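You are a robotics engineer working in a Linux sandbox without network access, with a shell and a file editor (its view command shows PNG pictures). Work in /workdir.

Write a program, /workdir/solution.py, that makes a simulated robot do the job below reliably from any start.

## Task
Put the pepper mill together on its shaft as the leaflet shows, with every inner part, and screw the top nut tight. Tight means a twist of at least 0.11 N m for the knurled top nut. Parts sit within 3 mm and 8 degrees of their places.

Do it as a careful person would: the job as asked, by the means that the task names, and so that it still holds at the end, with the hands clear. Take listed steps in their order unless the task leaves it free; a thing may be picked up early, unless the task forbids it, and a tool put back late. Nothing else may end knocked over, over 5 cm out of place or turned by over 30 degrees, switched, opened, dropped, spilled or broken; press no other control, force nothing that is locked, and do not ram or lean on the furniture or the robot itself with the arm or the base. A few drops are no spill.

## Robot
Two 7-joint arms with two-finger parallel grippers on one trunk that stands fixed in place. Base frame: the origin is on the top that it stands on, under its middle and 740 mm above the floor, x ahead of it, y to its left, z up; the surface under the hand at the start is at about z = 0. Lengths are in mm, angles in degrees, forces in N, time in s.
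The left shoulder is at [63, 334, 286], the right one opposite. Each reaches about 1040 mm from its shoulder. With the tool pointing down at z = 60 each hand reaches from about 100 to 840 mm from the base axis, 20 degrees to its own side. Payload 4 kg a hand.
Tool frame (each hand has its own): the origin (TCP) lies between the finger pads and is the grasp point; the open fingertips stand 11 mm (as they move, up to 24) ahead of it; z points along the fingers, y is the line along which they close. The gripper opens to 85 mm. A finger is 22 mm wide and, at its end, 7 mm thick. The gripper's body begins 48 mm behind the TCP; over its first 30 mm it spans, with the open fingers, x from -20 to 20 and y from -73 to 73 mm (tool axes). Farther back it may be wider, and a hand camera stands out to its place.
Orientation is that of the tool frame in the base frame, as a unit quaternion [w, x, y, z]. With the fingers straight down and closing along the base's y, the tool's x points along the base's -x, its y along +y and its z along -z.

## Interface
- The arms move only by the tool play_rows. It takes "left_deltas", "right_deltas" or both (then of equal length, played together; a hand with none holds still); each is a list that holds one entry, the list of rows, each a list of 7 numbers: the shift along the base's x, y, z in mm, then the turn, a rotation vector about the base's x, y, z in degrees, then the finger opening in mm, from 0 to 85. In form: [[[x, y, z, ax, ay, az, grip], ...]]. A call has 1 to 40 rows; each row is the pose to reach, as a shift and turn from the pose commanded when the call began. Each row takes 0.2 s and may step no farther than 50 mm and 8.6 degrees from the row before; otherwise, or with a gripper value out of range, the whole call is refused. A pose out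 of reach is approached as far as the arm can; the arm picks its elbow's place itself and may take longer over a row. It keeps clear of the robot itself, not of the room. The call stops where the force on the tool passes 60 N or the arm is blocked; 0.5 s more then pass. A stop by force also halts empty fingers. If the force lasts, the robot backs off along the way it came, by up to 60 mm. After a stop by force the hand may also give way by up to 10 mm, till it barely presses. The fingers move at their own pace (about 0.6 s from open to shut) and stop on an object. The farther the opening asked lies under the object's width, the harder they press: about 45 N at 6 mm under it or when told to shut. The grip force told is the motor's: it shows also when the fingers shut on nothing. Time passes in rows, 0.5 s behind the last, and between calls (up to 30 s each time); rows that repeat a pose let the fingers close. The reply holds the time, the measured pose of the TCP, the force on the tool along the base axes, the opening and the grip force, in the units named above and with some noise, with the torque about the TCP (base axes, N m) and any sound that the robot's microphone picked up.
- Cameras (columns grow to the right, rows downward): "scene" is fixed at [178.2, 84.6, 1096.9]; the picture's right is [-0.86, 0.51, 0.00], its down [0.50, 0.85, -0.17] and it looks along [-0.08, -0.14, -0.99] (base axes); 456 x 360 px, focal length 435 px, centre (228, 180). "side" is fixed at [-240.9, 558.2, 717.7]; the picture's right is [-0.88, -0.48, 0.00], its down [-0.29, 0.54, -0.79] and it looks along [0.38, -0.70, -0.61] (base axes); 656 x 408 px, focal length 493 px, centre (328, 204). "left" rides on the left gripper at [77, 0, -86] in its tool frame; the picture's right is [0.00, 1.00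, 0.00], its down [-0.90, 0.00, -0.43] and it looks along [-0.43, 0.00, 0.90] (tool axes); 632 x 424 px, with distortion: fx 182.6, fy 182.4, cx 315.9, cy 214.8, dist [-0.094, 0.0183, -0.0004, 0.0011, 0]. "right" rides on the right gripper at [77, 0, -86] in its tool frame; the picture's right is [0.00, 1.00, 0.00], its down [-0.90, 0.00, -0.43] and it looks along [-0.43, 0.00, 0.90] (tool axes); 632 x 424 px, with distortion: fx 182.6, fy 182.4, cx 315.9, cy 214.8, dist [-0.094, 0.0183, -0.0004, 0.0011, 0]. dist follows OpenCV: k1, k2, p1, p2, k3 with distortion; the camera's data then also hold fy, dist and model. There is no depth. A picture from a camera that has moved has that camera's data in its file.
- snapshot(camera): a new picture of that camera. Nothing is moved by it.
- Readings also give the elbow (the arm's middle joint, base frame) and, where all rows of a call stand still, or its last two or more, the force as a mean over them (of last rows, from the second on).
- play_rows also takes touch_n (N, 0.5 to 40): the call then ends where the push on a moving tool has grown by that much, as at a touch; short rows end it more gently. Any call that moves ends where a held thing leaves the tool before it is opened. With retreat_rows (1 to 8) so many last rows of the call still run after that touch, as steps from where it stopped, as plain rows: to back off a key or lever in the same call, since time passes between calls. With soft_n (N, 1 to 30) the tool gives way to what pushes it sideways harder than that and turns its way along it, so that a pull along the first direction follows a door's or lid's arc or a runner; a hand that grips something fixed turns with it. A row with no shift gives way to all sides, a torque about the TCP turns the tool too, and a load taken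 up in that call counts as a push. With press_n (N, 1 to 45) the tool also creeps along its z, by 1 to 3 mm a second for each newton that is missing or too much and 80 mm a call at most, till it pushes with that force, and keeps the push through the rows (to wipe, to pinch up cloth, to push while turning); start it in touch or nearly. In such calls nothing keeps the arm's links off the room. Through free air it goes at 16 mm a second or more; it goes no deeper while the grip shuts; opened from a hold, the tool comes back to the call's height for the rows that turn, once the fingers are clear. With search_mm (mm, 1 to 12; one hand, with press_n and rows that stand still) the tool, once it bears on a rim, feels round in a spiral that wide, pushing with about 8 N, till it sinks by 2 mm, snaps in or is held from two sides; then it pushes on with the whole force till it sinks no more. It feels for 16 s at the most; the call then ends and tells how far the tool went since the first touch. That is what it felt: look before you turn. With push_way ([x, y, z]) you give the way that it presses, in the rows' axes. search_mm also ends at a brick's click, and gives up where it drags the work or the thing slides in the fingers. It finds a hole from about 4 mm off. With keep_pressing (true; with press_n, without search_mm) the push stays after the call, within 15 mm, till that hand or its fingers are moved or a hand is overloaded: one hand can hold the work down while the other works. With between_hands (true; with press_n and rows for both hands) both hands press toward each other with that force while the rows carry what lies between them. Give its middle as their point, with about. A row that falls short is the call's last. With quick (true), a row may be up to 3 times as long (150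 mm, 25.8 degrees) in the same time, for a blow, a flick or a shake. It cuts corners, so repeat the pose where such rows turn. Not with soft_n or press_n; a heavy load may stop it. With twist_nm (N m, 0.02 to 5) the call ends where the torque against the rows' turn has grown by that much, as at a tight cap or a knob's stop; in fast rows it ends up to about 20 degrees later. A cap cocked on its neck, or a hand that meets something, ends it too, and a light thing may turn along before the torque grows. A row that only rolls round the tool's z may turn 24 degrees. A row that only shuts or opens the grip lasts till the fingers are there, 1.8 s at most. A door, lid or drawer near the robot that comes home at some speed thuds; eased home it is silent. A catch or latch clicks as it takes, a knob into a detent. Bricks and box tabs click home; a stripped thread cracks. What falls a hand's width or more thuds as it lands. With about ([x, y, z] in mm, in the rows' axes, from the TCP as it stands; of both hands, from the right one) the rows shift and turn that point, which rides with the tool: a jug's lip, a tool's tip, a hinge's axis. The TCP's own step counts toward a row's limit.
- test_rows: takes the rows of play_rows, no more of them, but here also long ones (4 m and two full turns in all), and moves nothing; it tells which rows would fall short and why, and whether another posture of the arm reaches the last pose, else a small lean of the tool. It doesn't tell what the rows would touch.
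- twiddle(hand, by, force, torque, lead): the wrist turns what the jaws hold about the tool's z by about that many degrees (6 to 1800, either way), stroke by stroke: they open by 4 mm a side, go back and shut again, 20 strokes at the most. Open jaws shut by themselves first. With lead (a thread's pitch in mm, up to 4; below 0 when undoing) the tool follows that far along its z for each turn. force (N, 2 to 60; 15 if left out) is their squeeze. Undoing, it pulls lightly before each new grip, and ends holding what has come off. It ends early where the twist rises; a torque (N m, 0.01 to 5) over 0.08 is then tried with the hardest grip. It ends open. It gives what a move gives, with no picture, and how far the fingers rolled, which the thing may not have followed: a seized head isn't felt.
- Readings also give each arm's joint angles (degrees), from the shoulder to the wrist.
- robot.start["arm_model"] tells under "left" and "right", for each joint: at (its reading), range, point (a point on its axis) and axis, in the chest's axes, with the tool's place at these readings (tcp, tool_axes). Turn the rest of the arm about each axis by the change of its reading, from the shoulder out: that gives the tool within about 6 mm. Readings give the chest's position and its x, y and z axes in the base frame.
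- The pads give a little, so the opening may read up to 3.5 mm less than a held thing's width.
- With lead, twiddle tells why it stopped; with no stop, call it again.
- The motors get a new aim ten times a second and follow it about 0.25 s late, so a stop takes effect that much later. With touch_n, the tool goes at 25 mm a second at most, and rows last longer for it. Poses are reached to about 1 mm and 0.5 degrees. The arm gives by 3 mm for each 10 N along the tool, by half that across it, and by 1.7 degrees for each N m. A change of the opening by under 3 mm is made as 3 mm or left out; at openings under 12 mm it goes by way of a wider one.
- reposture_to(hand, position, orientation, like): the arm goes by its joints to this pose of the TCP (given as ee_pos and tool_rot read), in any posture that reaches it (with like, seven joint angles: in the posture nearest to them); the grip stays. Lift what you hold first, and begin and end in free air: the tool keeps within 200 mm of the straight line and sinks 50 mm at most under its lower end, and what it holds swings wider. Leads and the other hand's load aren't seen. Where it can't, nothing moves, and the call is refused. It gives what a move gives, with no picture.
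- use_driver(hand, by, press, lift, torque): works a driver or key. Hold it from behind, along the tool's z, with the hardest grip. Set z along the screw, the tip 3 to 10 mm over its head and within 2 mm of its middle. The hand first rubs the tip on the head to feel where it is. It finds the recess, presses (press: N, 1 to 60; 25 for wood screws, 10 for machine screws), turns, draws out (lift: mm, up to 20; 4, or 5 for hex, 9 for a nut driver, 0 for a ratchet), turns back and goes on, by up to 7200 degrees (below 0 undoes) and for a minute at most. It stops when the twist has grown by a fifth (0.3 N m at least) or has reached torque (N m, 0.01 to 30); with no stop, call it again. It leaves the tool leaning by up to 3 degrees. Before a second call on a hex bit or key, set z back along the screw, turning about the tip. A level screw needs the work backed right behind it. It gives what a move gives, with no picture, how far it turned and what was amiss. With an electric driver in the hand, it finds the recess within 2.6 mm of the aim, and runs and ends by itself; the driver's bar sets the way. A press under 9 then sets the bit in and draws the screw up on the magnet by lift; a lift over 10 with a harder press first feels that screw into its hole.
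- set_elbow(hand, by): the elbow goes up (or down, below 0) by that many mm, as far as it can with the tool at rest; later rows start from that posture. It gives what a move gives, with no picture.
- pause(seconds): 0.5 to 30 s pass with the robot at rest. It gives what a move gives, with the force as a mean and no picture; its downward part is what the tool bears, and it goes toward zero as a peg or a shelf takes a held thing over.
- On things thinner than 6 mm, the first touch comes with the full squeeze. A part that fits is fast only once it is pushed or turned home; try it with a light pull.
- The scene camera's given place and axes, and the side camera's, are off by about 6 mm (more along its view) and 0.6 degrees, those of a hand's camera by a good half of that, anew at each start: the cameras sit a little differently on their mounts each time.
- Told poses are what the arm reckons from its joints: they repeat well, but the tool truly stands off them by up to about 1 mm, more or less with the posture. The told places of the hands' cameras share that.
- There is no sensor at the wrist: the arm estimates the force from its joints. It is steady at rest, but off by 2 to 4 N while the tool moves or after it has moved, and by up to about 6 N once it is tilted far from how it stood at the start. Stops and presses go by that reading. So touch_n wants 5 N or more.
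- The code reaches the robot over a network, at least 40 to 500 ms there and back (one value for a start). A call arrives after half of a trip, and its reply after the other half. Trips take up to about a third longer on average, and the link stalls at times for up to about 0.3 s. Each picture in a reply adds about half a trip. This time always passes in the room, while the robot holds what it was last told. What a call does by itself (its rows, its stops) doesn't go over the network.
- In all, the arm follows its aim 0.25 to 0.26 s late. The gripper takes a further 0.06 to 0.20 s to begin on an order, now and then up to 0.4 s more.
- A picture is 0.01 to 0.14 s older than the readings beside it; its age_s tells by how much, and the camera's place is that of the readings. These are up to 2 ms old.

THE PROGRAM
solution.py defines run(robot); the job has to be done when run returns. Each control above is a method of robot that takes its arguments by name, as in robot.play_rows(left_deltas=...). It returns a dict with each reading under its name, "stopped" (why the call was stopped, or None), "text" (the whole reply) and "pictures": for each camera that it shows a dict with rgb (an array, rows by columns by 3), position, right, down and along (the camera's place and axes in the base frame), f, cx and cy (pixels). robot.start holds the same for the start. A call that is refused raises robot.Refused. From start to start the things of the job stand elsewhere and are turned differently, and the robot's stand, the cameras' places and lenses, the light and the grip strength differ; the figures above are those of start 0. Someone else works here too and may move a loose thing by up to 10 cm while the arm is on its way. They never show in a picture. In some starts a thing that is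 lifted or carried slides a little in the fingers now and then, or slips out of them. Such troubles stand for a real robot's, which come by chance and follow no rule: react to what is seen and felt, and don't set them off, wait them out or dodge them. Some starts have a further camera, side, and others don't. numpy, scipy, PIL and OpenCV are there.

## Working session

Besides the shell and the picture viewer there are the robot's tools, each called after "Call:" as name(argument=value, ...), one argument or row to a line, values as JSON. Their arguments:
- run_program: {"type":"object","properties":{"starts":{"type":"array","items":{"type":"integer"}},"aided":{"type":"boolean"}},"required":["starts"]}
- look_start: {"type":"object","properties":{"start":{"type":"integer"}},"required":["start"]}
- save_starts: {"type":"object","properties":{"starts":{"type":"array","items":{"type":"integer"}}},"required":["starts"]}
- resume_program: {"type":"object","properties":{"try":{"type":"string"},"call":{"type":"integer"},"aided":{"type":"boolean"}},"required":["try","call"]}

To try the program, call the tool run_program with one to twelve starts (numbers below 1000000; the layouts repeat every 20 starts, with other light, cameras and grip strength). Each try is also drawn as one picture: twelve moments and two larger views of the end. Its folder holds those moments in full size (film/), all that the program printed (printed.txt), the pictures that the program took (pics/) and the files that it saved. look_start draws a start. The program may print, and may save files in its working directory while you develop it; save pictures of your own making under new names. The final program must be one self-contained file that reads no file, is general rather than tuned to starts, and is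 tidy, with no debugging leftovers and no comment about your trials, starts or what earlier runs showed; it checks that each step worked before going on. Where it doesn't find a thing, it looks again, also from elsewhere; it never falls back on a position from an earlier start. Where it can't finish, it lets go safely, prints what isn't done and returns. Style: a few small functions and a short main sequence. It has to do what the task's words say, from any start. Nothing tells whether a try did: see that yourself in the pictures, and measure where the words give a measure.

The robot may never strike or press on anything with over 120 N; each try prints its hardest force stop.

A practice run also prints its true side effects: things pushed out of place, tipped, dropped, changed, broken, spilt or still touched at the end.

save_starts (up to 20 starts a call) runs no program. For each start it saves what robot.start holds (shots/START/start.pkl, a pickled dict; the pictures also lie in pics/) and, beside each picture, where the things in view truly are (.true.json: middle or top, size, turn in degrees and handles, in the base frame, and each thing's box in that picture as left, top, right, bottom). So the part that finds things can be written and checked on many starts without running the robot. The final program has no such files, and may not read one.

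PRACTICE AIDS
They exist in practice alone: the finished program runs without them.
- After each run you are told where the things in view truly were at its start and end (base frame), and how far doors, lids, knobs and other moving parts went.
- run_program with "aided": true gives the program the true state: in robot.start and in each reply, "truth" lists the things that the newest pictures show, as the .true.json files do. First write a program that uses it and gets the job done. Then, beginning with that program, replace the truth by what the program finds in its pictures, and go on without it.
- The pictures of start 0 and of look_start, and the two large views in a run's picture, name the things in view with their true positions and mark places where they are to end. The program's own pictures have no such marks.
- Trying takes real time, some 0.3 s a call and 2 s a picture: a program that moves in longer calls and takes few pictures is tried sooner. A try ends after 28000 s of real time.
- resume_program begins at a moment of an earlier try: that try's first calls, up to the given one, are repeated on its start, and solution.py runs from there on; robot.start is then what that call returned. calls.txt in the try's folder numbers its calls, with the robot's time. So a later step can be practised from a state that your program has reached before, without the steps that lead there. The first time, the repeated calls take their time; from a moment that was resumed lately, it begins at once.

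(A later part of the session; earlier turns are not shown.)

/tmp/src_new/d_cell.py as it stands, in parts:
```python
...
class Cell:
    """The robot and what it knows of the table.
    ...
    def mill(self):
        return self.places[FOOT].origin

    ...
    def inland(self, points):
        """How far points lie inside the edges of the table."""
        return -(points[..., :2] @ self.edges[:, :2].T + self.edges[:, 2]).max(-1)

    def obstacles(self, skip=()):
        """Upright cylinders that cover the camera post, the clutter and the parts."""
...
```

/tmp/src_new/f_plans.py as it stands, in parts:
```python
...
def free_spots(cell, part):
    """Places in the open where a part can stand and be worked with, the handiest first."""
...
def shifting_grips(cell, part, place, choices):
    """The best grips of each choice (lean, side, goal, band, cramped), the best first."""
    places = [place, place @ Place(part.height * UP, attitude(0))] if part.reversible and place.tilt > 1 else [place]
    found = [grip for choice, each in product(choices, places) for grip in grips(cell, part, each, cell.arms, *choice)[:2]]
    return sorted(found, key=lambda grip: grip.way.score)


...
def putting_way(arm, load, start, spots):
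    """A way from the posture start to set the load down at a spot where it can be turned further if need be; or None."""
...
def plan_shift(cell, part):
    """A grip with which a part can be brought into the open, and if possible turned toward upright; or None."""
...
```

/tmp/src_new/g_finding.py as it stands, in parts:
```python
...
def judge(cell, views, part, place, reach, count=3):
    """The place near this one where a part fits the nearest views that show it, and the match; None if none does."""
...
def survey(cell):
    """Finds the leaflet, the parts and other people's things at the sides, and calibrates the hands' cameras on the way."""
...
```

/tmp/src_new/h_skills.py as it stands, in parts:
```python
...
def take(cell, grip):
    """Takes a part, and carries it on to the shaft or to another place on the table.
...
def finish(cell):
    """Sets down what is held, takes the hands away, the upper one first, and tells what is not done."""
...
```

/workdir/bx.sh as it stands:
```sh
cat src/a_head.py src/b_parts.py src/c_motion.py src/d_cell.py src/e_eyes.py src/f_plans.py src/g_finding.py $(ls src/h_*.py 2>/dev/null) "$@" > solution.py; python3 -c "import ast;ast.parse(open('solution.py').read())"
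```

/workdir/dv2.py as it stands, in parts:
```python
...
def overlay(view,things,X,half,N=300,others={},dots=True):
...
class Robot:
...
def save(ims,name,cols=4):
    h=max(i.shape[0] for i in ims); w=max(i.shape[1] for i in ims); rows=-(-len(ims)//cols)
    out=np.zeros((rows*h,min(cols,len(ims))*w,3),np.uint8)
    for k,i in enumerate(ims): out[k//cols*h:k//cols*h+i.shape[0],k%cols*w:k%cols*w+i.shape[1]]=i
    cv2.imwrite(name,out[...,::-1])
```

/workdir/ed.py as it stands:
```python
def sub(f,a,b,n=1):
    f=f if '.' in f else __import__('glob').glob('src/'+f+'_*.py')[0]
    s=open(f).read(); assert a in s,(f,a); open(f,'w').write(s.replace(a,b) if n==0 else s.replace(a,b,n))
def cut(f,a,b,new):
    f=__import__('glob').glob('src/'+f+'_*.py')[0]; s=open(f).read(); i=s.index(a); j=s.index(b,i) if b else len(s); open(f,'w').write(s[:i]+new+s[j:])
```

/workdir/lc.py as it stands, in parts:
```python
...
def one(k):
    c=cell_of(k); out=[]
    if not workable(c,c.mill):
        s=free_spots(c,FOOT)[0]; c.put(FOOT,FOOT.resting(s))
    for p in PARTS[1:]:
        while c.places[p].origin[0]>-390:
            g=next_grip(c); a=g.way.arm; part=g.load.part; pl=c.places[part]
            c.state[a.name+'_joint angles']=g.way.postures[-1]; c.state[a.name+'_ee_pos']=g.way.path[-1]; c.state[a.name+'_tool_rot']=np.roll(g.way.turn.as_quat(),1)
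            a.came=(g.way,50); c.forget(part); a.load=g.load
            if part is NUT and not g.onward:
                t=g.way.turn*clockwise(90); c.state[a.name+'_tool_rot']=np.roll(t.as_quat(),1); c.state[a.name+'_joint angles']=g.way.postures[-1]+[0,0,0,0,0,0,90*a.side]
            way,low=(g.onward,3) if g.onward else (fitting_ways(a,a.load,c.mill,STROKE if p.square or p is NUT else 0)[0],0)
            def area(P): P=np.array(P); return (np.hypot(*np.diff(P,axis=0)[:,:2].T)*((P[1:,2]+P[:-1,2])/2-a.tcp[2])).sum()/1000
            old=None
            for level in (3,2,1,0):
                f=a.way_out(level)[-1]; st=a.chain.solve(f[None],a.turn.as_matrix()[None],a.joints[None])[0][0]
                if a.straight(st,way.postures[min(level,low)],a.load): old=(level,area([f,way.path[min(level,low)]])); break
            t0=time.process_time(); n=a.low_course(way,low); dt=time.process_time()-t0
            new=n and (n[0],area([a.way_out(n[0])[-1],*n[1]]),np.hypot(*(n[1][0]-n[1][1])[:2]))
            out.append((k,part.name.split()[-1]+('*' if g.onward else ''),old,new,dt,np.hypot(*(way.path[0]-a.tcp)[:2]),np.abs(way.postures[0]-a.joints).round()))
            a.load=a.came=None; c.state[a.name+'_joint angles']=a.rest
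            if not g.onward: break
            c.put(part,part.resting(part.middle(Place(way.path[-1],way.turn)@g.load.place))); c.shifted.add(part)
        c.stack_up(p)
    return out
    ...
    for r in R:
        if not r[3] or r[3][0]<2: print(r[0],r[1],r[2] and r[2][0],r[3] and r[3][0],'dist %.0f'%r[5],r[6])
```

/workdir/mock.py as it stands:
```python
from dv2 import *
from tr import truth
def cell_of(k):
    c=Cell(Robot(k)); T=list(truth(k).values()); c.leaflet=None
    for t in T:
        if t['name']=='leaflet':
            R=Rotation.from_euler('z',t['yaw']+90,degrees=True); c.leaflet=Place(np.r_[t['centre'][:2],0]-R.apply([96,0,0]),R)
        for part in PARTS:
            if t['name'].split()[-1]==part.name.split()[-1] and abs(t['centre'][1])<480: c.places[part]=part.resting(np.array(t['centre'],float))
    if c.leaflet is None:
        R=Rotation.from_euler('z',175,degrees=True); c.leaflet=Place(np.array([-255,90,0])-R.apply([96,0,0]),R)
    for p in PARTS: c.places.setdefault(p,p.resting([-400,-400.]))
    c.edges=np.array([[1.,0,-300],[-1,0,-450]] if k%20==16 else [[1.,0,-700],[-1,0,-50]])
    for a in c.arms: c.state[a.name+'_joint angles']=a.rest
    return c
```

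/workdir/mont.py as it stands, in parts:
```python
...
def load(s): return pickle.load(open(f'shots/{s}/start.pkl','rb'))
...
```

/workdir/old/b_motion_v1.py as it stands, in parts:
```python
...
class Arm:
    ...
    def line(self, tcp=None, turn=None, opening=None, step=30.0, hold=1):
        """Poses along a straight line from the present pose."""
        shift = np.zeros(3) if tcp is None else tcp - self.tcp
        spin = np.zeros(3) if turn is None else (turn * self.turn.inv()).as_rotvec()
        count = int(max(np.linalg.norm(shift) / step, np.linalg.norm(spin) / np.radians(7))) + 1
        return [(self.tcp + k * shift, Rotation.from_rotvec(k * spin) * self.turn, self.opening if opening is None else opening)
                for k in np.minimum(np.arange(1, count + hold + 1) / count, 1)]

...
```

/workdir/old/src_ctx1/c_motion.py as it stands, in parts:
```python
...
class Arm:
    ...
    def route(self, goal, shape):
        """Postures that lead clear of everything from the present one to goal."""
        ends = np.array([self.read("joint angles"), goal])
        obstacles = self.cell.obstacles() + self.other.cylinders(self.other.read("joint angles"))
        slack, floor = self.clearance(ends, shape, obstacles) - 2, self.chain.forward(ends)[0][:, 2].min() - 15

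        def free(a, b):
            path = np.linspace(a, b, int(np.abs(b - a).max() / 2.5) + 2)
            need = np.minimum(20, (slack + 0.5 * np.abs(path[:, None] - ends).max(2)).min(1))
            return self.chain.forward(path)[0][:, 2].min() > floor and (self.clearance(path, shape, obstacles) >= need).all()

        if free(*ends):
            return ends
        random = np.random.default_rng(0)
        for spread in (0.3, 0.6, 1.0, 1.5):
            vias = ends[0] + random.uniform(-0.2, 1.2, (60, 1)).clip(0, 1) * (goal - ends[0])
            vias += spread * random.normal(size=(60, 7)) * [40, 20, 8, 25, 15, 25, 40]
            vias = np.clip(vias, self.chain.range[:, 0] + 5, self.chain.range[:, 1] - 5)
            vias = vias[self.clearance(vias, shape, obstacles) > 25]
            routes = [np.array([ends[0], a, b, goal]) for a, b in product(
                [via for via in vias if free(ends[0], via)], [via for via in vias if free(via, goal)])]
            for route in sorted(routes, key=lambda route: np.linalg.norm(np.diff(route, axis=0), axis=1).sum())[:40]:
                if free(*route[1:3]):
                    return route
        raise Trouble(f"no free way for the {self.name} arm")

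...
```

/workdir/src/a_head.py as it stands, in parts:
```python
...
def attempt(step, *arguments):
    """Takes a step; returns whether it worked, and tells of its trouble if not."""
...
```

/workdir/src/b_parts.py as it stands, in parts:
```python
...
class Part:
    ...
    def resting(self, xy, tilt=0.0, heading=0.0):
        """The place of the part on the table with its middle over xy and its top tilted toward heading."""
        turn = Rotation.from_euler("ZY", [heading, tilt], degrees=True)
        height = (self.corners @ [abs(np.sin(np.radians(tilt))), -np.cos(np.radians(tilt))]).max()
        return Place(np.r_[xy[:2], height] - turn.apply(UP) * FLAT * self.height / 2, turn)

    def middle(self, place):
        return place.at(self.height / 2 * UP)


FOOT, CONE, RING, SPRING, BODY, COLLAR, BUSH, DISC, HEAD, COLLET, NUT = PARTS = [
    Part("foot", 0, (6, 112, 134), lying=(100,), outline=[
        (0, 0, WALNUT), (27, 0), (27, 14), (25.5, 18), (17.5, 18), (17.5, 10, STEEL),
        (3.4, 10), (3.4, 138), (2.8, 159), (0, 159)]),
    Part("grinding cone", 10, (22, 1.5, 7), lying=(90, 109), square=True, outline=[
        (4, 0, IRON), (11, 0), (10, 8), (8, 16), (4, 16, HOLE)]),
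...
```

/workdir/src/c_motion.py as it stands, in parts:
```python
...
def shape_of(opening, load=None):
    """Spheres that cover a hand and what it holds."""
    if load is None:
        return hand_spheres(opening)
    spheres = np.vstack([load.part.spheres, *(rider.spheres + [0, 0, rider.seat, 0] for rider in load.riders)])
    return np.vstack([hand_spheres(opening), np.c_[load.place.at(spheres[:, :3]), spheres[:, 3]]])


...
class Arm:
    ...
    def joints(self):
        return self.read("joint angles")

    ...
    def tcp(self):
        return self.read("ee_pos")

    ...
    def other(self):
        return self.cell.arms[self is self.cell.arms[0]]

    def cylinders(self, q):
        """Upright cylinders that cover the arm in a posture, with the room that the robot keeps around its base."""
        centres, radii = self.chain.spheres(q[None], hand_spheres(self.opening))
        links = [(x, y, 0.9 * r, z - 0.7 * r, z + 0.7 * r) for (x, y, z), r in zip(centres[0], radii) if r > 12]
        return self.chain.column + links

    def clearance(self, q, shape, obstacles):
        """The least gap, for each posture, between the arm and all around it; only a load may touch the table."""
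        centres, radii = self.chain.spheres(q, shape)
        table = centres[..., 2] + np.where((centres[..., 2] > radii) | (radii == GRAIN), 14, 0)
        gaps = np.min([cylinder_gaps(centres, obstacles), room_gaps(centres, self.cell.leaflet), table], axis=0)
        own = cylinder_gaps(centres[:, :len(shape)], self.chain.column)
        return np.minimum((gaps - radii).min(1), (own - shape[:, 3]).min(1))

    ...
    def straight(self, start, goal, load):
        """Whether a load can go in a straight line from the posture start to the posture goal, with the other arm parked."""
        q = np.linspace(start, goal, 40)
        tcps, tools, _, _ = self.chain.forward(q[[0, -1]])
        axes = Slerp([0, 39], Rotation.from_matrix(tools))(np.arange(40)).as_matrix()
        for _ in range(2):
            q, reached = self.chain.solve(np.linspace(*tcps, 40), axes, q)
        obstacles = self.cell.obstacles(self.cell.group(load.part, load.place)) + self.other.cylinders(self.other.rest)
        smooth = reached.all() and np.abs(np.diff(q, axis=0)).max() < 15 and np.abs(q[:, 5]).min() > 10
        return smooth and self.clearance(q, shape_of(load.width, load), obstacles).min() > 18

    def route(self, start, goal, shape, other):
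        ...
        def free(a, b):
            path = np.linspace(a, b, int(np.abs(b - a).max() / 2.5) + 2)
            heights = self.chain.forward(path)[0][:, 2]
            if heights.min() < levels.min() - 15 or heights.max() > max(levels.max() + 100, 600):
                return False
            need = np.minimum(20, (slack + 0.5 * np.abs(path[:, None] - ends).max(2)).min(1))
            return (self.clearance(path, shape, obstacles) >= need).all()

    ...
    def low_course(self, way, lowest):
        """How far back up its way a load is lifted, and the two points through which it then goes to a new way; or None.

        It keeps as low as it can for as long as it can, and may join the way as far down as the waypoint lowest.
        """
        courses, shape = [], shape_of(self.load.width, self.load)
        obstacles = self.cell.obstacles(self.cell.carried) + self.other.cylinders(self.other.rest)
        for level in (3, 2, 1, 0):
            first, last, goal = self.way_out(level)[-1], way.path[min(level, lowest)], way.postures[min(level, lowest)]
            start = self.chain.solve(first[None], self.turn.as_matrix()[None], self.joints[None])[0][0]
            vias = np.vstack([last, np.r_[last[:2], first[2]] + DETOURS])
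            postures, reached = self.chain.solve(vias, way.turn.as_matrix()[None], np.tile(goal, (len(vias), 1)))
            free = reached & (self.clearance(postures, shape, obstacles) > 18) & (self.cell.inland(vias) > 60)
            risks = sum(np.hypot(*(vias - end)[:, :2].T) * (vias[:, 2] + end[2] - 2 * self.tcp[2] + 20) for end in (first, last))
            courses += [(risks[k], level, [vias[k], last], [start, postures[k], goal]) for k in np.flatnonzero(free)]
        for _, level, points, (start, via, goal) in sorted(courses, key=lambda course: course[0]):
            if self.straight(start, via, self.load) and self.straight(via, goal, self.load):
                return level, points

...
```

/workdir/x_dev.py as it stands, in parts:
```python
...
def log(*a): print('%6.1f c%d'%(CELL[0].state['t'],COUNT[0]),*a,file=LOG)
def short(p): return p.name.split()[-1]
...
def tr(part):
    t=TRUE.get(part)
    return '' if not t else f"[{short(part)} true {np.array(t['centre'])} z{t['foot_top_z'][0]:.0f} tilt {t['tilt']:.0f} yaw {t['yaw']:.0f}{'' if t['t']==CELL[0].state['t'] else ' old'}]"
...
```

```bash
cd /workdir && python3 - <<'EOF'
from ed import *
sub('c','''        smooth = reached.all() and np.abs(np.diff(q, axis=0)).max() < 15 and np.abs(q[:, 5]).min() > 10
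        return smooth and self.clearance(q, shape_of(load.width, load), obstacles).min() > 18
''','''        gaps, line = self.clearance(q, shape_of(load.width, load), obstacles), np.linspace(*tcps, 40)
        need = np.min([gaps[k] - 2 + 0.15 * np.linalg.norm(line - line[k], axis=1) for k in (0, -1)], axis=0).clip(5, 18)
        return reached.all() and np.abs(np.diff(q, axis=0)).max() < 15 and np.abs(q[:, 5]).min() > 10 and (gaps > need).all()
''')
sub('c',"free = reached & (self.clearance(postures, shape, obstacles) > 18) & (self.cell.inland(vias) > 60)","free = reached & (self.clearance(postures, shape, obstacles) > 18) & (self.cell.inland(vias) > 60)\n            free[0] = True")
sub('lc.py',"np.abs(way.postures[0]-a.joints).round()))","(np.abs(way.postures[0]-a.joints).round(),'q6',a.joints[5].round(),way.postures[0][5].round(),'gap',a.clearance(np.array([g.way.postures[3],way.postures[low]]),shape_of(a.load.width,a.load),c.obstacles(c.carried)+a.other.cylinders(a.other.rest)).round())))")
sub('lc.py',"'dist %.0f'%r[5],r[6])","'dist %.0f'%r[5],*r[6])")
EOF
time OMP_NUM_THREADS=1 python3 lc.py | sed 's/\. / /g'
```

```text
251 old levels Counter({3: 134, 1: 45, 0: 38, 2: 20, None: 14}) new Counter({3: 139, 2: 50, 1: 35, 0: 24, None: 3})
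area old 27.1 new 21.0 cpu [0.15 0.49 2.38] via r Counter({90: 93, 50: 70, 0: 43, 150: 34, 240: 8})
0 body* None None dist 423 [19 55  0 74  2  6 52.] q6 71.0 65.0 gap [47 66.]
1 nut 0 0 dist 168 [ 13  29   1  16   1  13 192.] q6 52.0 65.0 gap [50 39.]
2 cone 0 1 dist 63 [ 3 18  0 24  1 42 41.] q6 17.0 59.0 gap [10 39.]
2 collar* 0 1 dist 151 [12 39  0 27 20  5 67.] q6 57.0 62.0 gap [36 25.]
2 collar 0 0 dist 126 [20 26  0  8  1 34 21.] q6 22.0 56.0 gap [22 35.]
2 disc 1 1 dist 193 [25 25  0  0  1 26 20.] q6 34.0 60.0 gap [40 37.]
2 head 1 1 dist 107 [ 1 14  0 33  1 47 15.] q6 13.0 61.0 gap [24 35.]
2 collet 0 0 dist 113 [11 30  0  3  1 28 11.] q6 29.0 57.0 gap [20 39.]
3 bush 0 0 dist 106 [ 8 20  0  5  0 15  8.] q6 64.0 79.0 gap [19 37.]
3 disc 1 1 dist 145 [24 31  0  5  1 36 10.] q6 20.0 56.0 gap [41 37.]
4 cone 1 1 dist 302 [53 43  0 11  0 32 52.] q6 24.0 56.0 gap [12 39.]
4 spring 1 1 dist 208 [32 40  0  6  1 34 32.] q6 23.0 57.0 gap [22 41.]
4 bush 0 0 dist 168 [14  2  0 39  0 41  0.] q6 36.0 77.0 gap [54 37.]
4 collet 1 1 dist 221 [41 36  0  1  1 37 27.] q6 19.0 56.0 gap [47 39.]
4 nut 1 1 dist 227 [37 40  0  6  1 34 38.] q6 22.0 56.0 gap [54 39.]
5 head* 0 1 dist 381 [62 23  0 21 28 22 63.] q6 35.0 57.0 gap [34 66.]
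6 head* 0 0 dist 377 [ 26  48   4  57  60   8 234.] q6 61.0 69.0 gap [39 35.]
6 head 0 0 dist 119 [ 9 12  0 32  1 44 35.] q6 19.0 63.0 gap [46 35.]
7 cone 1 1 dist 376 [11 60  0 56  0  4 64.] q6 52.0 56.0 gap [20 39.]
7 head 0 0 dist 140 [ 3 30  0 19  0 11 27.] q6 53.0 65.0 gap [16 35.]
8 cone* 1 1 dist 430 [46 33  1  8 76 13 45.] q6 40.0 53.0 gap [ 3 20.]
8 cone 1 1 dist 205 [23  8  1 34  1 42 67.] q6 25.0 67.0 gap [12 39.]
8 bush 0 0 dist 107 [ 1 26  0 13  0 13 31.] q6 55.0 68.0 gap [16 37.]
8 collet 0 0 dist 121 [13 12  0 19  0 30  2.] q6 41.0 72.0 gap [16 39.]
8 nut* 0 1 dist 287 [ 5 14  0 40 24 44 36.] q6 43.0 86.0 gap [ 3 47.]
9 head None 1 dist 311 [ 1 52  0 57  0  5 31.] q6 63.0 58.0 gap [15 35.]
9 collet 1 1 dist 252 [24 39  0 22  1 17 35.] q6 40.0 56.0 gap [26 39.]
9 nut 1 1 dist 217 [ 14  40   0  22   1  18 150.] q6 38.0 56.0 gap [21 39.]
11 cone 0 0 dist 133 [  0  34   1  11   1  22 119.] q6 34.0 57.0 gap [41 39.]
11 ring 1 1 dist 82 [ 3 31  0  1  0 32 57.] q6 26.0 57.0 gap [16 37.]
11 collet 1 1 dist 115 [ 5 31  0  7  1 23 39.] q6 34.0 58.0 gap [19 39.]
11 nut 0 0 dist 133 [  0  34   0  11   0  22 134.] q6 34.0 57.0 gap [31 39.]
12 cone 0 0 dist 105 [ 2 27  1 10  1 17 91.] q6 46.0 63.0 gap [ 9 39.]
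13 collet 1 1 dist 176 [19 17  0  9  0 26  5.] q6 43.0 69.0 gap [54 39.]
13 nut 1 1 dist 129 [19 29  1  4  1 33 24.] q6 24.0 57.0 gap [46 39.]
14 spring 0 1 dist 94 [ 4 33  0  0  0 32 26.] q6 25.0 57.0 gap [17 41.]
14 disc 1 1 dist 108 [ 6 12  0 31  1 43 37.] q6 19.0 63.0 gap [36 37.]
14 nut 1 1 dist 237 [ 15  42   0  26   1  17 149.] q6 39.0 56.0 gap [54 39.]
15 cone 0 0 dist 117 [ 3 35  0  5  0 30 33.] q6 25.0 56.0 gap [31 39.]
15 disc* 0 1 dist 186 [34 23  0  1  3 18 15.] q6 62.0 80.0 gap [20 35.]
15 head* 0 1 dist 349 [38 32  2 17 29 51 45.] q6 16.0 67.0 gap [24 52.]
15 head 1 1 dist 100 [ 6 13  0 31  1 43  5.] q6 19.0 62.0 gap [27 35.]
16 cone* None 0 dist 277 [49 11  1 46 68 41 58.] q6 29.0 70.0 gap [15 34.]
16 cone 0 0 dist 123 [  3  34   1   8   1  26 116.] q6 31.0 56.0 gap [28 39.]
16 ring* None None dist 379 [39  7  0 54 22 49 48.] q6 29.0 79.0 gap [38 39.]
16 disc None None dist 223 [ 44  24   0  24   2  48 103.] q6 8.0 56.0 gap [ 7 37.]
16 head 1 1 dist 160 [19 31  0  4  0 28 40.] q6 30.0 57.0 gap [14 35.]
16 collet* 0 0 dist 444 [23 65  0 80  3  9 27.] q6 65.0 57.0 gap [27 27.]
16 collet 0 0 dist 115 [ 8 31  0  5  0 26  8.] q6 31.0 57.0 gap [20 39.]
16 nut 0 0 dist 132 [ 3 34  1 10  1 24 19.] q6 32.0 56.0 gap [18 39.]
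17 cone 0 1 dist 93 [10 28  1  2  1 29 69.] q6 28.0 57.0 gap [24 39.]
17 spring 0 0 dist 124 [17 24  0  5  1 30 27.] q6 30.0 60.0 gap [34 41.]
17 collar 0 0 dist 136 [17 26  0  2  1 27 27.] q6 31.0 58.0 gap [22 35.]
17 nut 1 1 dist 69 [  7  21   0  24   0  45 113.] q6 12.0 57.0 gap [20 39.]
18 cone 0 0 dist 124 [15 17  0 10  1 28  0.] q6 38.0 66.0 gap [45 39.]
18 ring 0 0 dist 130 [23 26  0 12  1 38 21.] q6 19.0 57.0 gap [33 37.]
18 spring 1 1 dist 88 [ 9 19  0  5  0 24 24.] q6 42.0 67.0 gap [22 41.]
18 head 0 0 dist 151 [25 27  0  9  1 36 18.] q6 21.0 57.0 gap [41 35.]
19 cone* 0 1 dist 163 [20 23  0  1 12 26 10.] q6 59.0 85.0 gap [17 36.]
19 collar 1 1 dist 94 [ 9 16  0 27  1 43 35.] q6 17.0 60.0 gap [23 35.]
19 disc 1 1 dist 178 [22 21  0  6  1 27 22.] q6 35.0 62.0 gap [54 37.]
19 collet 1 1 dist 69 [ 3 15  0 25  1 40  2.] q6 22.0 62.0 gap [ 8 39.]
real	2m39.918s
user	4m59.441s
sys	0m6.599s
```

```bash
cd /workdir && python3 - <<'EOF'
from ed import *
sub('c',"            risks = sum(np.hypot(*(vias - end)[:, :2].T) * (vias[:, 2] + end[2] - 2 * self.tcp[2] + 20) for end in (first, last))\n",
"""            risks = sum(np.hypot(*(vias - end)[:, :2].T) * np.maximum((vias[:, 2] + end[2]) / 2 - self.tcp[2] - 30, 10)
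                        for end in (first, last))
""")
sub('c',"[vias[k], last]","[vias[k], vias[k], last]")
sub('c',"obstacles = self.cell.obstacles(self.cell.carried) + self","obstacles = self.cell.obstacles() + self")
sub('lc.py',"np.hypot(*(n[1][0]-n[1][1])[:2])","np.hypot(*(n[1][0]-n[1][2])[:2])")
EOF
sed -n '/280.0\|DATA 191/,/DATA 419/p' runs/053_start72/log.txt | cut -c1-200 | grep -v reposture | head -30; ls runs/053_start72/v03[4-9]* runs/053_start46/v09[5-9]*
cat > t.py <<'EOF'
from dv2 import *
cell=Cell(Robot(119)); cell.fallen={NUT}; ims=[]
for run,pat in (('053_start72','v03[3-7]*'),('053_start46','v09[5-8]*'),('053_start119','v0[78][09]*')):
  for f in sorted(glob.glob(f'runs/{run}/{pat}.pkl')):
    v=load(f)
    if NUT not in v.places: continue
    X=NUT.middle(v.places[NUT]); r={}
    for t in (0,180):
        p,m=judge(cell,[v],NUT,NUT.resting(X,t),6); r[t]=m and round(m.quality,2)
    print(f,X,round(v.places[NUT].tilt),r,'dist %.0f'%np.linalg.norm(v.eye-X),len(v.true))
    im=overlay(v,{NUT:p},X,25,N=200); cv2.putText(im,os.path.basename(f)[:14],(3,14),0,0.45,(255,255,0)); ims.append(im)
save(ims,'a.png',6)
EOF
python3 t.py
```

```text
 243.8 c79 DATA 191 90 90 -76 hint -60 got (0, 0) {'name': 'knurled top nut', 'centre': [254.0, 85.0, 11.0], 'size': [21.0, 21.0, 18.0], 'yaw': -166.0, 'tilt': 90, 'foot_top_z': [-4.0, 25.0], 't': 243
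 243.8 c79 take nut right score 56 lean 30 at [251.8  93.7  10.5] tilt 90 -> put 180 flaw 0.3
 253.0 c83   follow nut moved [-0.5  1.3] err [-0.5  1.3] q 2.06
 256.2 c85   follow nut moved [0. 0.] err [-0.5  1.3] unseen
 262.8 c88   grasp 21 reads 20.8 38.5 True
 262.8 c88   carry from level 2
 280.3 c94 put down nut [140.2  30.4  18.9]
 280.3 c94 search ['top nut'] [140.2  30.4  18.9]
 315.7 c105 examine ring [170.8 188.4   0. ] tilt 0 -> (array([171.5, 188.7,   9. ]), 0, 0) q -0.25 [ring true [172. 188.   9.] z0 tilt 0 yaw 170 old]
 351.6 c115 examine nut [140.2  30.2  18. ] tilt 180 -> (array([139.5,  30.9,   9. ]), 180, 0) q 2.30 [nut true [254.  85.  11.] z-4 tilt 90 yaw -166 old]
 351.6 c115 found [('nut', 180, '[nut true [254.  85.  11.] z-4 tilt 90 yaw -166 old]')]
 351.6 c115 DATA 280 90 90 -76 hint -12 got (180, 0) {'name': 'knurled top nut', 'centre': [254.0, 85.0, 11.0], 'size': [21.0, 21.0, 18.0], 'yaw': -166.0, 'tilt': 90, 'foot_top_z': [-4.0, 25.0], 't': 
 351.6 c115 take nut right score 44 lean 0 at [251.8  93.7  10.5] tilt 90 -> put 149 flaw 0.0
 363.1 c120 TROUBLE in follow : the top nut is gone from its place
 363.1 c120 T the top nut is gone from its place
 363.1 c120 search ['top nut'] [251.8  93.7  10.5]
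 409.7 c133 examine nut [140.5  30.9  18. ] tilt 180 -> (array([139.6,  30.6,   9. ]), 180, 0) q 2.36 [nut true [254.  85.  11.] z-4 tilt 90 yaw -166 old]
 409.7 c133 found [('nut', 180, '[nut true [254.  85.  11.] z-4 tilt 90 yaw -166 old]')]
 409.7 c133 DATA 363 90 90 -76 hint -76 got (180, 0) {'name': 'knurled top nut', 'centre': [254.0, 85.0, 11.0], 'size': [21.0, 21.0, 18.0], 'yaw': -166.0, 'tilt': 90, 'foot_top_z': [-4.0, 25.0], 't': 
 409.7 c133 take nut right score 13 lean 0 at [251.8  93.7  10.5] tilt 90 -> put 90 flaw 0.0
 419.1 c137 TROUBLE in follow : the top nut is gone from its place
 419.1 c137 T the top nut is gone from its place
 419.1 c137 search ['top nut'] [251.8  93.7  10.5]
 471.5 c151 examine nut [140.7  30.8  18. ] tilt 180 -> (array([139.6,  30.9,   9. ]), 180, 0) q 2.38 [nut true [254.  85.  11.] z-4 tilt 90 yaw -166 old]
 471.5 c151 found [('nut', 180, '[nut true [254.  85.  11.] z-4 tilt 90 yaw -166 old]')]
 471.5 c151 DATA 419 90 90 -76 hint -76 got (180, 0) {'name': 'knurled top nut', 'centre': [254.0, 85.0, 11.0], 'size': [21.0, 21.0, 18.0], 'yaw': -166.0, 'tilt': 90, 'foot_top_z': [-4.0, 25.0], 't': 
runs/053_start46/v0964_examine.pkl
runs/053_start46/v0974_approach.pkl
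runs/053_start46/v0977_search.pkl
runs/053_start46/v0979_search.pkl
runs/053_start46/v0999_examine.pkl
runs/053_start72/v0351_examine.pkl
runs/053_start72/v0363_approach.pkl
runs/053_start72/v0366_search.pkl
runs/053_start72/v0368_search.pkl
runs/053_start72/v0392_examine.pkl
runs/053_start72/v0334_examine.pkl [140.2   30.19   9.  ] 180 {0: np.float64(1.79), 180: np.float64(2.74)} dist 71 0
runs/053_start72/v0351_examine.pkl [140.2   30.19   9.  ] 180 {0: np.float64(1.72), 180: np.float64(3.21)} dist 76 0
runs/053_start72/v0363_approach.pkl [254.   85.   10.5] 90 {0: np.float64(-3.23), 180: np.float64(-3.68)} dist 303 0
runs/053_start46/v0964_examine.pkl [184.9  59.    9. ] 180 {0: np.float64(1.03), 180: np.float64(2.05)} dist 63 0
runs/053_start46/v0974_approach.pkl [186.   30.   10.5] 90 {0: np.float64(-3.2), 180: np.float64(-3.72)} dist 305 0
runs/053_start119/v0794_examine.pkl [223.74 -82.1    9.  ] 180 {0: np.float64(1.49), 180: np.float64(2.88)} dist 56 0
runs/053_start119/v0804_examine.pkl [223.74 -82.1    9.  ] 180 {0: np.float64(1.5), 180: np.float64(2.33)} dist 57 0
```

View /workdir/a.png

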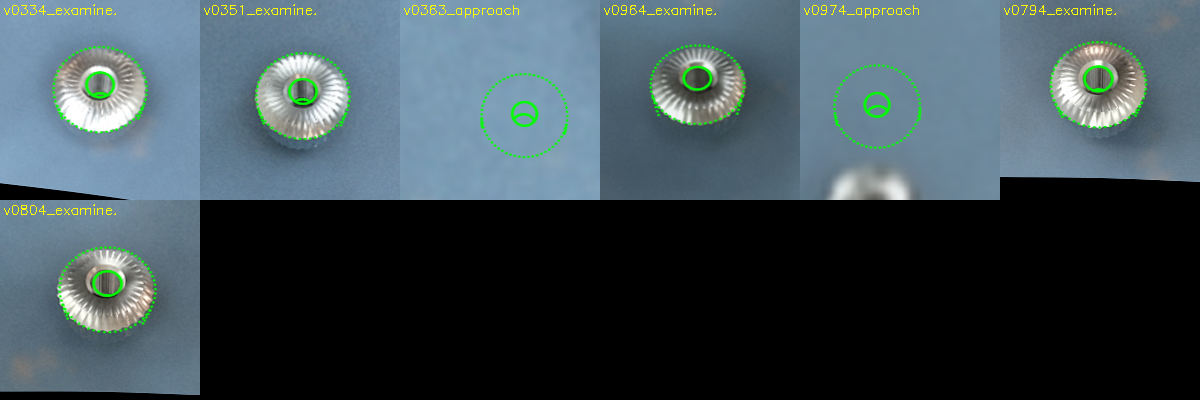

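```bash
cd /workdir && cat > x12.py <<'EOF'

def tip(cell,part,goal):
    place=cell.places[part]; tilt=round(place.tilt); spots=free_spots(cell,part)
    ch=[(lean,side,goal,b) for lean in (0,15,30,50,60,-15,-30,-40) for side in (1,-1) for b in range(len(part.bands)) if -41<=lean+side*(goal-tilt)<=61]
    for g in shifting_grips(cell,part,place,ch)[:8]:
        if on:=putting_way(g.way.arm,g.load,g.way.postures[0],spots):
            cell.fallen.add(part); log('TIP',short(part),goal); take(cell,g._replace(onward=on)); return True
def settle_down(cell,part):
    for _ in range(4):
        if cell.missing: attempt(search,cell)
        elif cell.carrier: attempt(put_down,cell,cell.carrier)
    if part in cell.places: log('SEEN',short(part),round(cell.places[part].tilt),round(cell.places[part].heading),tr(part))
    return part in cell.places
def run(robot):
    cell=Cell(robot); survey(cell); rnd=np.random.default_rng(int(abs(cell.mill[0])*100)); settle_down(cell,FOOT)
    order=[NUT]+[[CONE,RING,SPRING,BODY,COLLAR,BUSH,HEAD,COLLET,DISC,FOOT][i] for i in rnd.permutation(10)[:6]]
    for part in order:
        if cell.state['t']>1700 or cell.missing: break
        cell.troubles=2
        try:
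            if not tip(cell,part,90 if part is not FOOT else 85): log('NOTIP',short(part)); continue
            if not part.reversible and part not in (BODY,FOOT) and rnd.random()<0.4 and settle_down(cell,part) and 60<cell.places[part].tilt<125:
                tip(cell,part,int(rnd.choice([150,165])))
        except Trouble as e: log('T',e)
        cell.troubles=0; t0=cell.state['t']; n=0
        while n<6 and settle_down(cell,part) and cell.places[part].tilt>1:
            n+=1; g=plan_shift(cell,part)
            if not g: log('NOGRIP',short(part)); break
            cell.troubles+=not attempt(take,cell,g)
        log('RESULT',short(part),'turns',n,'time',int(cell.state['t']-t0),'believed',part in cell.places and round(cell.places[part].tilt),tr(part))
    finish(cell)
EOF
sh bx.sh && timeout 300 python3 -u fake.py 60 | tail -5; sh bx.sh x_dev.py x12.py; cat sm.sh fake.py | head -60
```

```text
smoke ok
# compact summary of a log
grep -E " take | examine | search |DROP| T | TT |RESULT|GIVE|grasp|TROUBLE|END|LAY" runs/$1/log.txt | sed -E 's/^ *([0-9]+)\.[0-9] c[0-9]+ +/\1 /; s/ +/ /g; s/score /s/; s/ at \[[^]]*\]//; s/true //; s/ True//; s/[0-9]+ grasp [0-9]+ reads/|/; s/array//; s/(examine [a-z]+) \[[^]]*\]/\1/; s/\.0?([] ,])/\1/g; s/^[0-9]+ T .*//;s/search \[[^]]*\]/search/; s/(\[ ?-?[0-9]+)\.[0-9]/\1/g' | awk '/^\|/{printf " %s",$0;next}{printf "\n%s",$0}' | cut -c1-170 | grep -v "^[0-9]* *$"
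# runs solution.py against a kinematic stand-in for a few dozen calls
import pickle,runpy,os,sys,numpy as np
from scipy.spatial.transform import Rotation
S=pickle.load(open('shots/1/start.pkl','rb')); src=os.path.abspath('solution.py'); os.makedirs('/tmp/fk',exist_ok=True); os.chdir('/tmp/fk'); G=runpy.run_path(src)
class Robot:
    class Refused(Exception): pass
    start=S; n=0
    def __init__(s): s.s=dict(S,text='',stopped=None); s.ch={h:G['Chain'](S['arm_model'][h],S['chest position']) for h in('left','right')}
    def out(s):
        s.n+=1; s.s['t']+=1
        if s.n>int(sys.argv[1]): print('smoke ok'); os._exit(0)
        return dict(s.s)
    def set(s,h,q):
        t,R,_,_=s.ch[h].forward(q); s.s.update({h+'_ee_pos':t[0],h+'_tool_rot':np.roll(Rotation.from_matrix(R[0]).as_quat(),1),h+'_joint angles':q[0]})
    def play_rows(s,**k):
        h='left' if 'left_deltas' in k else 'right'; q=np.array([s.s[h+'_joint angles']],float); t,R,_,_=s.ch[h].forward(q)
        for r in k[h+'_deltas'][0]: q=s.ch[h].solve(t+r[:3],Rotation.from_rotvec(r[3:6],degrees=True).as_matrix()@R,q)[0]
        s.set(h,q); return s.out()
    def reposture_to(s,hand,like,**k): s.set(hand,np.array([like])); return s.out()
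    def snapshot(s,camera): return s.out()
G['run'](Robot())
```

```bash
cd /workdir && timeout 200 python3 -u fake.py 40 | tail -3
```

```text
smoke ok
```

Call:
run_program(
  starts=[41,62,85,67,110,114],
  aided=true,
)

```text
start 41: the program ran to its end; ended at 2375 s after 850 calls; force stops 0; side effects: none; picture: runs/054_start41/film.png
truly, at the start (base frame, mm): pepper mill foot middle [136.0, -156.0, 80.0], turned -70.0 degrees; grinding cone middle [40.0, 152.0, 8.0], turned -141.0 degrees; grinding ring middle [155.0, 21.0, 9.0], turned 18.0 degrees; mill spring middle [238.0, 249.0, 9.0], turned 76.0 degrees; mill body middle [118.0, -48.0, 46.0], turned -168.0 degrees; maple collar middle [241.0, -102.0, 5.0], turned -126.0 degrees; guide bush middle [136.0, -253.0, 9.0], turned 28.0 degrees; drive disc middle [317.0, 220.0, 5.0], turned 111.0 degrees; mill head middle [225.0, 60.0, 20.0], turned -101.0 degrees; brass collet middle [126.0, 102.0, 4.0], turned 82.0 degrees; knurled top nut middle [254.0, -229.0, 9.0], turned 105.0 degrees; leaflet middle [485.0, 58.0, 133.0], turned -88.0 degrees; blackwood handle middle [300.0, -690.0, 40.0], turned 90.0 degrees; purpleheart handle middle [300.0, -780.0, 40.0], turned 90.0 degrees; padauk handle middle [210.0, -690.0, 40.0], turned 90.0 degrees; boxwood handle middle [210.0, -780.0, 40.0], turned 90.0 degrees
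truly, at the end (base frame, mm): pepper mill foot middle [247.0, 143.0, 16.0], turned 15.0 degrees; grinding cone middle [40.0, 152.0, 8.0], turned -141.0 degrees; grinding ring middle [155.0, 21.0, 9.0], turned 18.0 degrees; mill spring middle [273.0, 10.0, 9.0], turned 60.0 degrees; mill body middle [118.0, -48.0, 46.0], turned -168.0 degrees; maple collar middle [241.0, -102.0, 5.0], turned -126.0 degrees; guide bush middle [204.0, -82.0, 9.0], turned -4.0 degrees; drive disc middle [317.0, 220.0, 5.0], turned 111.0 degrees; mill head middle [219.0, 56.0, 20.0], turned -96.0 degrees; brass collet middle [126.0, 102.0, 4.0], turned 82.0 degrees; knurled top nut middle [249.0, -23.0, 9.0], turned 113.0 degrees; padauk handle middle [210.0, -690.0, 40.0], turned 90.0 degrees; boxwood handle middle [210.0, -780.0, 40.0], turned 90.0 degrees; blackwood handle middle [300.0, -690.0, 40.0], turned 90.0 degrees
Trouble: the foot did not get down to the table
Trouble: the foot did not get down to the table
Trouble: the foot did not get down to the table
Trouble: the foot did not get down to the table
Trouble: not found: foot
Trouble: not found: foot
Trouble: not found: foot
Trouble: not found: foot
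Trouble: not found: foot
Trouble: not found: foot
Not done: fitting the grinding cone, fitting the grinding ring, fitting the spring, fitting the body, fitting the collar, fitting the guide bush, fitting the drive disc, fitting the head, fitting the collet, screwing the top nut tight

start 62: the program ran to its end; ended at 1451 s after 563 calls; force stops 1, the hardest at 84 N; side effects: mill foot is still touched; picture: runs/054_start62/film.png
truly, at the start (base frame, mm): pepper mill foot middle [104.0, 219.0, 80.0], turned 80.0 degrees; grinding cone middle [197.0, -30.0, 8.0], turned -94.0 degrees; grinding ring middle [169.0, -221.0, 9.0], turned 15.0 degrees; mill spring middle [251.0, 210.0, 9.0], turned 133.0 degrees; mill body middle [271.0, -93.0, 46.0], turned 87.0 degrees; maple collar middle [206.0, 107.0, 5.0], turned 121.0 degrees; guide bush middle [208.0, -85.0, 9.0], turned 72.0 degrees; drive disc middle [84.0, 131.0, 5.0], turned -30.0 degrees; mill head middle [269.0, 377.0, 20.0], turned -148.0 degrees; brass collet middle [116.0, -263.0, 4.0], turned -61.0 degrees; knurled top nut middle [212.0, -305.0, 9.0], turned -2.0 degrees; leaflet middle [451.0, 15.0, 133.0], turned -79.0 degrees; walnut spindle middle [260.0, 555.0, 57.0], turned 90.0 degrees
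truly, at the end (base frame, mm): pepper mill foot middle [200.0, 68.0, 222.0], turned -150.0 degrees; grinding cone middle [171.0, -58.0, 8.0], turned -173.0 degrees; grinding ring middle [169.0, -221.0, 9.0], turned 15.0 degrees; mill spring middle [251.0, 210.0, 9.0], turned 133.0 degrees; mill body middle [274.0, -97.0, 46.0], turned 89.0 degrees; maple collar middle [142.0, 32.0, 5.0], turned 156.0 degrees; guide bush middle [247.0, -20.0, 9.0], turned -47.0 degrees; drive disc middle [84.0, 131.0, 5.0], turned -30.0 degrees; mill head middle [269.0, 377.0, 20.0], turned -148.0 degrees; brass collet middle [116.0, -263.0, 4.0], turned -61.0 degrees; knurled top nut middle [271.0, 160.0, 10.0], turned -17.0 degrees; leaflet middle [453.0, 17.0, 133.0], turned -80.0 degrees; walnut spindle middle [260.0, 605.0, 57.0], turned 90.0 degrees; walnut spindle middle [260.0, 655.0, 57.0], turned 90.0 degrees; walnut spindle middle [260.0, 555.0, 57.0], turned 90.0 degrees; walnut spindle middle [260.0, 705.0, 57.0], turned 90.0 degrees
Trouble: the top nut slipped out of the fingers
Trouble: stopped in row 18 (left hand): the arm was blocked (upper arm on something outside); the commanded pose is now the measured one
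Trouble: the foot did not get down to the table
Trouble: the foot did not get down to the table
Trouble: the foot did not get down to the table
Trouble: the foot did not get down to the table
Trouble: the foot did not get down to the table
Trouble: the foot did not get down to the table
Trouble: the foot did not get down to the table
Trouble: the foot did not get down to the table
Trouble: the foot did not get down to the table
Trouble: the right arm found no way through
Trouble: the right arm found no way through
Trouble: the right arm found no way through
Not done: fitting the grinding cone, fitting the grinding ring, fitting the spring, fitting the body, fitting the collar, fitting the guide bush, fitting the drive disc, fitting the head, fitting the collet, screwing the top nut tight

start 85: the program ran to its end; ended at 1463 s after 504 calls; force stops 0; side effects: none; picture: runs/054_start85/film.png
truly, at the start (base frame, mm): pepper mill foot middle [220.0, 263.0, 80.0], turned 19.0 degrees; grinding cone middle [319.0, 77.0, 8.0], turned 29.0 degrees; grinding ring middle [14.0, 159.0, 9.0], turned -140.0 degrees; mill spring middle [207.0, 143.0, 9.0], turned -178.0 degrees; mill body middle [310.0, -276.0, 46.0], turned 112.0 degrees; maple collar middle [140.0, 132.0, 5.0], turned 97.0 degrees; guide bush middle [263.0, -29.0, 9.0], turned -65.0 degrees; drive disc middle [120.0, 217.0, 5.0], turned 36.0 degrees; mill head middle [203.0, 352.0, 20.0], turned -178.0 degrees; brass collet middle [271.0, 42.0, 4.0], turned 106.0 degrees; knurled top nut middle [45.0, -70.0, 9.0], turned -142.0 degrees; leaflet middle [487.0, 18.0, 133.0], turned -99.0 degrees; walnut spindle middle [260.0, 555.0, 57.0], turned 90.0 degrees; walnut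 spindle middle [260.0, 605.0, 57.0], turned 90.0 degrees; walnut spindle middle [260.0, 655.0, 57.0], turned 90.0 degrees; drilled spindle block middle [260.0, 630.0, 10.0], turned -90.0 degrees
truly, at the end (base frame, mm): pepper mill foot middle [149.0, 58.0, 16.0], turned -105.0 degrees; grinding cone middle [319.0, 77.0, 8.0], turned 29.0 degrees; grinding ring middle [14.0, 159.0, 9.0], turned -140.0 degrees; mill spring middle [207.0, 143.0, 9.0], turned -178.0 degrees; mill body middle [310.0, -276.0, 46.0], turned 112.0 degrees; maple collar middle [140.0, 132.0, 5.0], turned 97.0 degrees; guide bush middle [263.0, -29.0, 9.0], turned -65.0 degrees; drive disc middle [118.0, 233.0, 5.0], turned 36.0 degrees; mill head middle [203.0, 352.0, 20.0], turned -178.0 degrees; brass collet middle [271.0, 42.0, 4.0], turned 106.0 degrees; knurled top nut middle [189.0, 7.0, 9.0], turned 47.0 degrees; walnut spindle middle [260.0, 605.0, 57.0], turned 90.0 degrees; walnut spindle middle [260.0, 655.0, 57.0], turned 90.0 degrees; walnut spindle middle [260.0, 555.0, 57.0], turned 90.0 degrees; walnut spindle middle [260.0, 705.0, 57.0], turned 90.0 degrees; padauk handle middle [210.0, -690.0, 40.0], turned 90.0 degrees
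Trouble: the foot did not get down to the table
Trouble: the foot did not get down to the table
Trouble: the foot did not get down to the table
Trouble: the foot did not get down to the table
Trouble: the foot did not get down to the table
Trouble: the foot did not get down to the table
Trouble: the foot did not get down to the table
Trouble: the collar is gone from its place
Trouble: the foot did not get down to the table
Trouble: the foot did not get down to the table
Trouble: the foot did not get down to the table
Trouble: the collar has moved
Trouble: the foot did not get down to the table
Trouble: the foot did not get down to the table
Trouble: the foot did not get down to the table
Trouble: the foot did not get down to the table
Trouble: the collar is gone from its place
Trouble: there is no room to set the foot down
Trouble: not found: foot
Not done: fitting the grinding cone, fitting the grinding ring, fitting the spring, fitting the body, fitting the collar, fitting the guide bush, fitting the drive disc, fitting the head, fitting the collet, screwing the top nut tight

start 67: the program ran to its end; ended at 1845 s after 747 calls; force stops 0; side effects: none; picture: runs/054_start67/film.png
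truly, at the start (base frame, mm): pepper mill foot middle [206.0, 136.0, 80.0], turned 86.0 degrees; grinding cone middle [274.0, -219.0, 8.0], turned -146.0 degrees; grinding ring middle [290.0, -362.0, 9.0], turned -167.0 degrees; mill spring middle [313.0, 156.0, 9.0], turned 141.0 degrees; mill body middle [238.0, -155.0, 46.0], turned 20.0 degrees; maple collar middle [330.0, -133.0, 5.0], turned -84.0 degrees; guide bush middle [70.0, -175.0, 9.0], turned 154.0 degrees; drive disc middle [128.0, 199.0, 5.0], turned -31.0 degrees; mill head middle [196.0, 250.0, 20.0], turned 93.0 degrees; brass collet middle [281.0, -432.0, 4.0], turned -12.0 degrees; knurled top nut middle [148.0, -22.0, 9.0], turned 57.0 degrees; leaflet middle [488.0, -80.0, 133.0], turned -86.0 degrees
truly, at the end (base frame, mm): pepper mill foot middle [206.0, 136.0, 80.0], turned 86.0 degrees; grinding cone middle [274.0, -219.0, 8.0], turned -146.0 degrees; grinding ring middle [246.0, 59.0, 9.0], turned 131.0 degrees; mill spring middle [313.0, 156.0, 9.0], turned 141.0 degrees; mill body middle [238.0, -155.0, 46.0], turned 20.0 degrees; maple collar middle [261.0, -73.0, 5.0], turned -107.0 degrees; guide bush middle [268.0, -6.0, 9.0], turned 15.0 degrees; drive disc middle [104.0, -46.0, 5.0], turned -142.0 degrees; mill head middle [164.0, 217.0, 20.0], turned -156.0 degrees; brass collet middle [189.0, -57.0, 4.0], turned 2.0 degrees; knurled top nut middle [226.0, 5.0, 9.0], turned -44.0 degrees; acorn finial middle [70.0, 545.0, 12.0], turned 90.0 degrees; padauk handle middle [210.0, -790.0, 40.0], turned 90.0 degrees; walnut spindle middle [260.0, 455.0, 57.0], turned 90.0 degrees; acorn finial middle [70.0, 490.0, 12.0], turned 90.0 degrees; drilled spindle block middle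 [260.0, 530.0, 10.0], turned -90.0 degrees
Not done: fitting the grinding cone, fitting the grinding ring, fitting the spring, fitting the body, fitting the collar, fitting the guide bush, fitting the drive disc, fitting the head, fitting the collet, screwing the top nut tight

start 110: the program ran to its end; ended at 1462 s after 579 calls; force stops 0; side effects: none; picture: runs/054_start110/film.png
truly, at the start (base frame, mm): pepper mill foot middle [216.0, 270.0, 80.0], turned 69.0 degrees; grinding cone middle [187.0, -28.0, 8.0], turned 107.0 degrees; grinding ring middle [192.0, -255.0, 9.0], turned -60.0 degrees; mill spring middle [210.0, -72.0, 9.0], turned 78.0 degrees; mill body middle [296.0, -207.0, 46.0], turned 108.0 degrees; maple collar middle [79.0, 204.0, 5.0], turned -34.0 degrees; guide bush middle [161.0, -85.0, 9.0], turned -164.0 degrees; drive disc middle [218.0, 77.0, 5.0], turned 44.0 degrees; mill head middle [140.0, 50.0, 20.0], turned 154.0 degrees; brass collet middle [341.0, -69.0, 4.0], turned -11.0 degrees; knurled top nut middle [172.0, -137.0, 9.0], turned -64.0 degrees; leaflet middle [494.0, -43.0, 133.0], turned -86.0 degrees
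truly, at the end (base frame, mm): pepper mill foot middle [216.0, 270.0, 80.0], turned 69.0 degrees; grinding cone middle [240.0, -15.0, 8.0], turned -10.0 degrees; grinding ring middle [153.0, 46.0, 9.0], turned -165.0 degrees; mill spring middle [270.0, 32.0, 9.0], turned -137.0 degrees; mill body middle [296.0, -207.0, 46.0], turned 108.0 degrees; maple collar middle [79.0, 204.0, 5.0], turned -34.0 degrees; guide bush middle [161.0, -85.0, 9.0], turned -164.0 degrees; drive disc middle [237.0, 45.0, 5.0], turned 38.0 degrees; mill head middle [205.0, 143.0, 20.0], turned 88.0 degrees; brass collet middle [143.0, -16.0, 4.0], turned -15.0 degrees; knurled top nut middle [287.0, -10.0, 9.0], turned 84.0 degrees; walnut spindle middle [260.0, 655.0, 57.0], turned 90.0 degrees; walnut spindle middle [260.0, 605.0, 57.0], turned 90.0 degrees; walnut spindle middle [260.0, 555.0, 57.0], turned 90.0 degrees; walnut spindle middle [260.0, 505.0, 57.0], turned 90.0 degrees; padauk handle middle [210.0, -740.0, 40.0], turned 90.0 degrees
Trouble: the grinding cone slipped out of the fingers
Not done: fitting the grinding cone, fitting the grinding ring, fitting the spring, fitting the body, fitting the collar, fitting the guide bush, fitting the drive disc, fitting the head, fitting the collet, screwing the top nut tight

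start 114: the program ran to its end; ended at 1795 s after 646 calls; force stops 1, the hardest at 72 N; side effects: none; picture: runs/054_start114/film.png
truly, at the start (base frame, mm): pepper mill foot middle [95.0, -160.0, 80.0], turned -22.0 degrees; grinding cone middle [315.0, 284.0, 8.0], turned -170.0 degrees; grinding ring middle [220.0, 198.0, 9.0], turned -136.0 degrees; mill spring middle [72.0, -16.0, 9.0], turned 39.0 degrees; mill body middle [387.0, -278.0, 46.0], turned 158.0 degrees; maple collar middle [241.0, 314.0, 5.0], turned -112.0 degrees; guide bush middle [209.0, -253.0, 9.0], turned -23.0 degrees; drive disc middle [189.0, -10.0, 5.0], turned -171.0 degrees; mill head middle [271.0, -59.0, 20.0], turned 106.0 degrees; brass collet middle [308.0, -141.0, 4.0], turned -83.0 degrees; knurled top nut middle [241.0, -136.0, 9.0], turned 11.0 degrees; leaflet middle [508.0, 65.0, 133.0], turned -98.0 degrees; blackwood handle middle [300.0, -690.0, 40.0], turned 90.0 degrees; purpleheart handle middle [300.0, -780.0, 40.0], turned 90.0 degrees; padauk handle middle [210.0, -690.0, 40.0], turned 90.0 degrees; boxwood handle middle [210.0, -780.0, 40.0], turned 90.0 degrees
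truly, at the end (base frame, mm): pepper mill foot middle [95.0, -160.0, 80.0], turned -22.0 degrees; grinding cone middle [315.0, 284.0, 8.0], turned -170.0 degrees; grinding ring middle [220.0, 198.0, 9.0], turned -136.0 degrees; mill spring middle [72.0, -16.0, 9.0], turned 39.0 degrees; mill body middle [248.0, 35.0, 46.0], turned 125.0 degrees; maple collar middle [241.0, 314.0, 5.0], turned -112.0 degrees; guide bush middle [209.0, -253.0, 9.0], turned -23.0 degrees; drive disc middle [109.0, 90.0, 5.0], turned 93.0 degrees; mill head middle [271.0, -59.0, 20.0], turned 106.0 degrees; brass collet middle [112.0, -76.0, 4.0], turned -133.0 degrees; knurled top nut middle [191.0, 75.0, 9.0], turned -11.0 degrees; walnut spindle middle [260.0, 605.0, 57.0], turned 90.0 degrees; walnut spindle middle [260.0, 555.0, 57.0], turned 90.0 degrees; padauk handle middle [210.0, -690.0, 40.0], turned 90.0 degrees; boxwood handle middle [210.0, -780.0, 40.0], turned 90.0 degrees; drilled spindle block middle [260.0, 630.0, 10.0], turned -90.0 degrees
Not done: fitting the grinding cone, fitting the grinding ring, fitting the spring, fitting the body, fitting the collar, fitting the guide bush, fitting the drive disc, fitting the head, fitting the collet, screwing the top nut tight
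```

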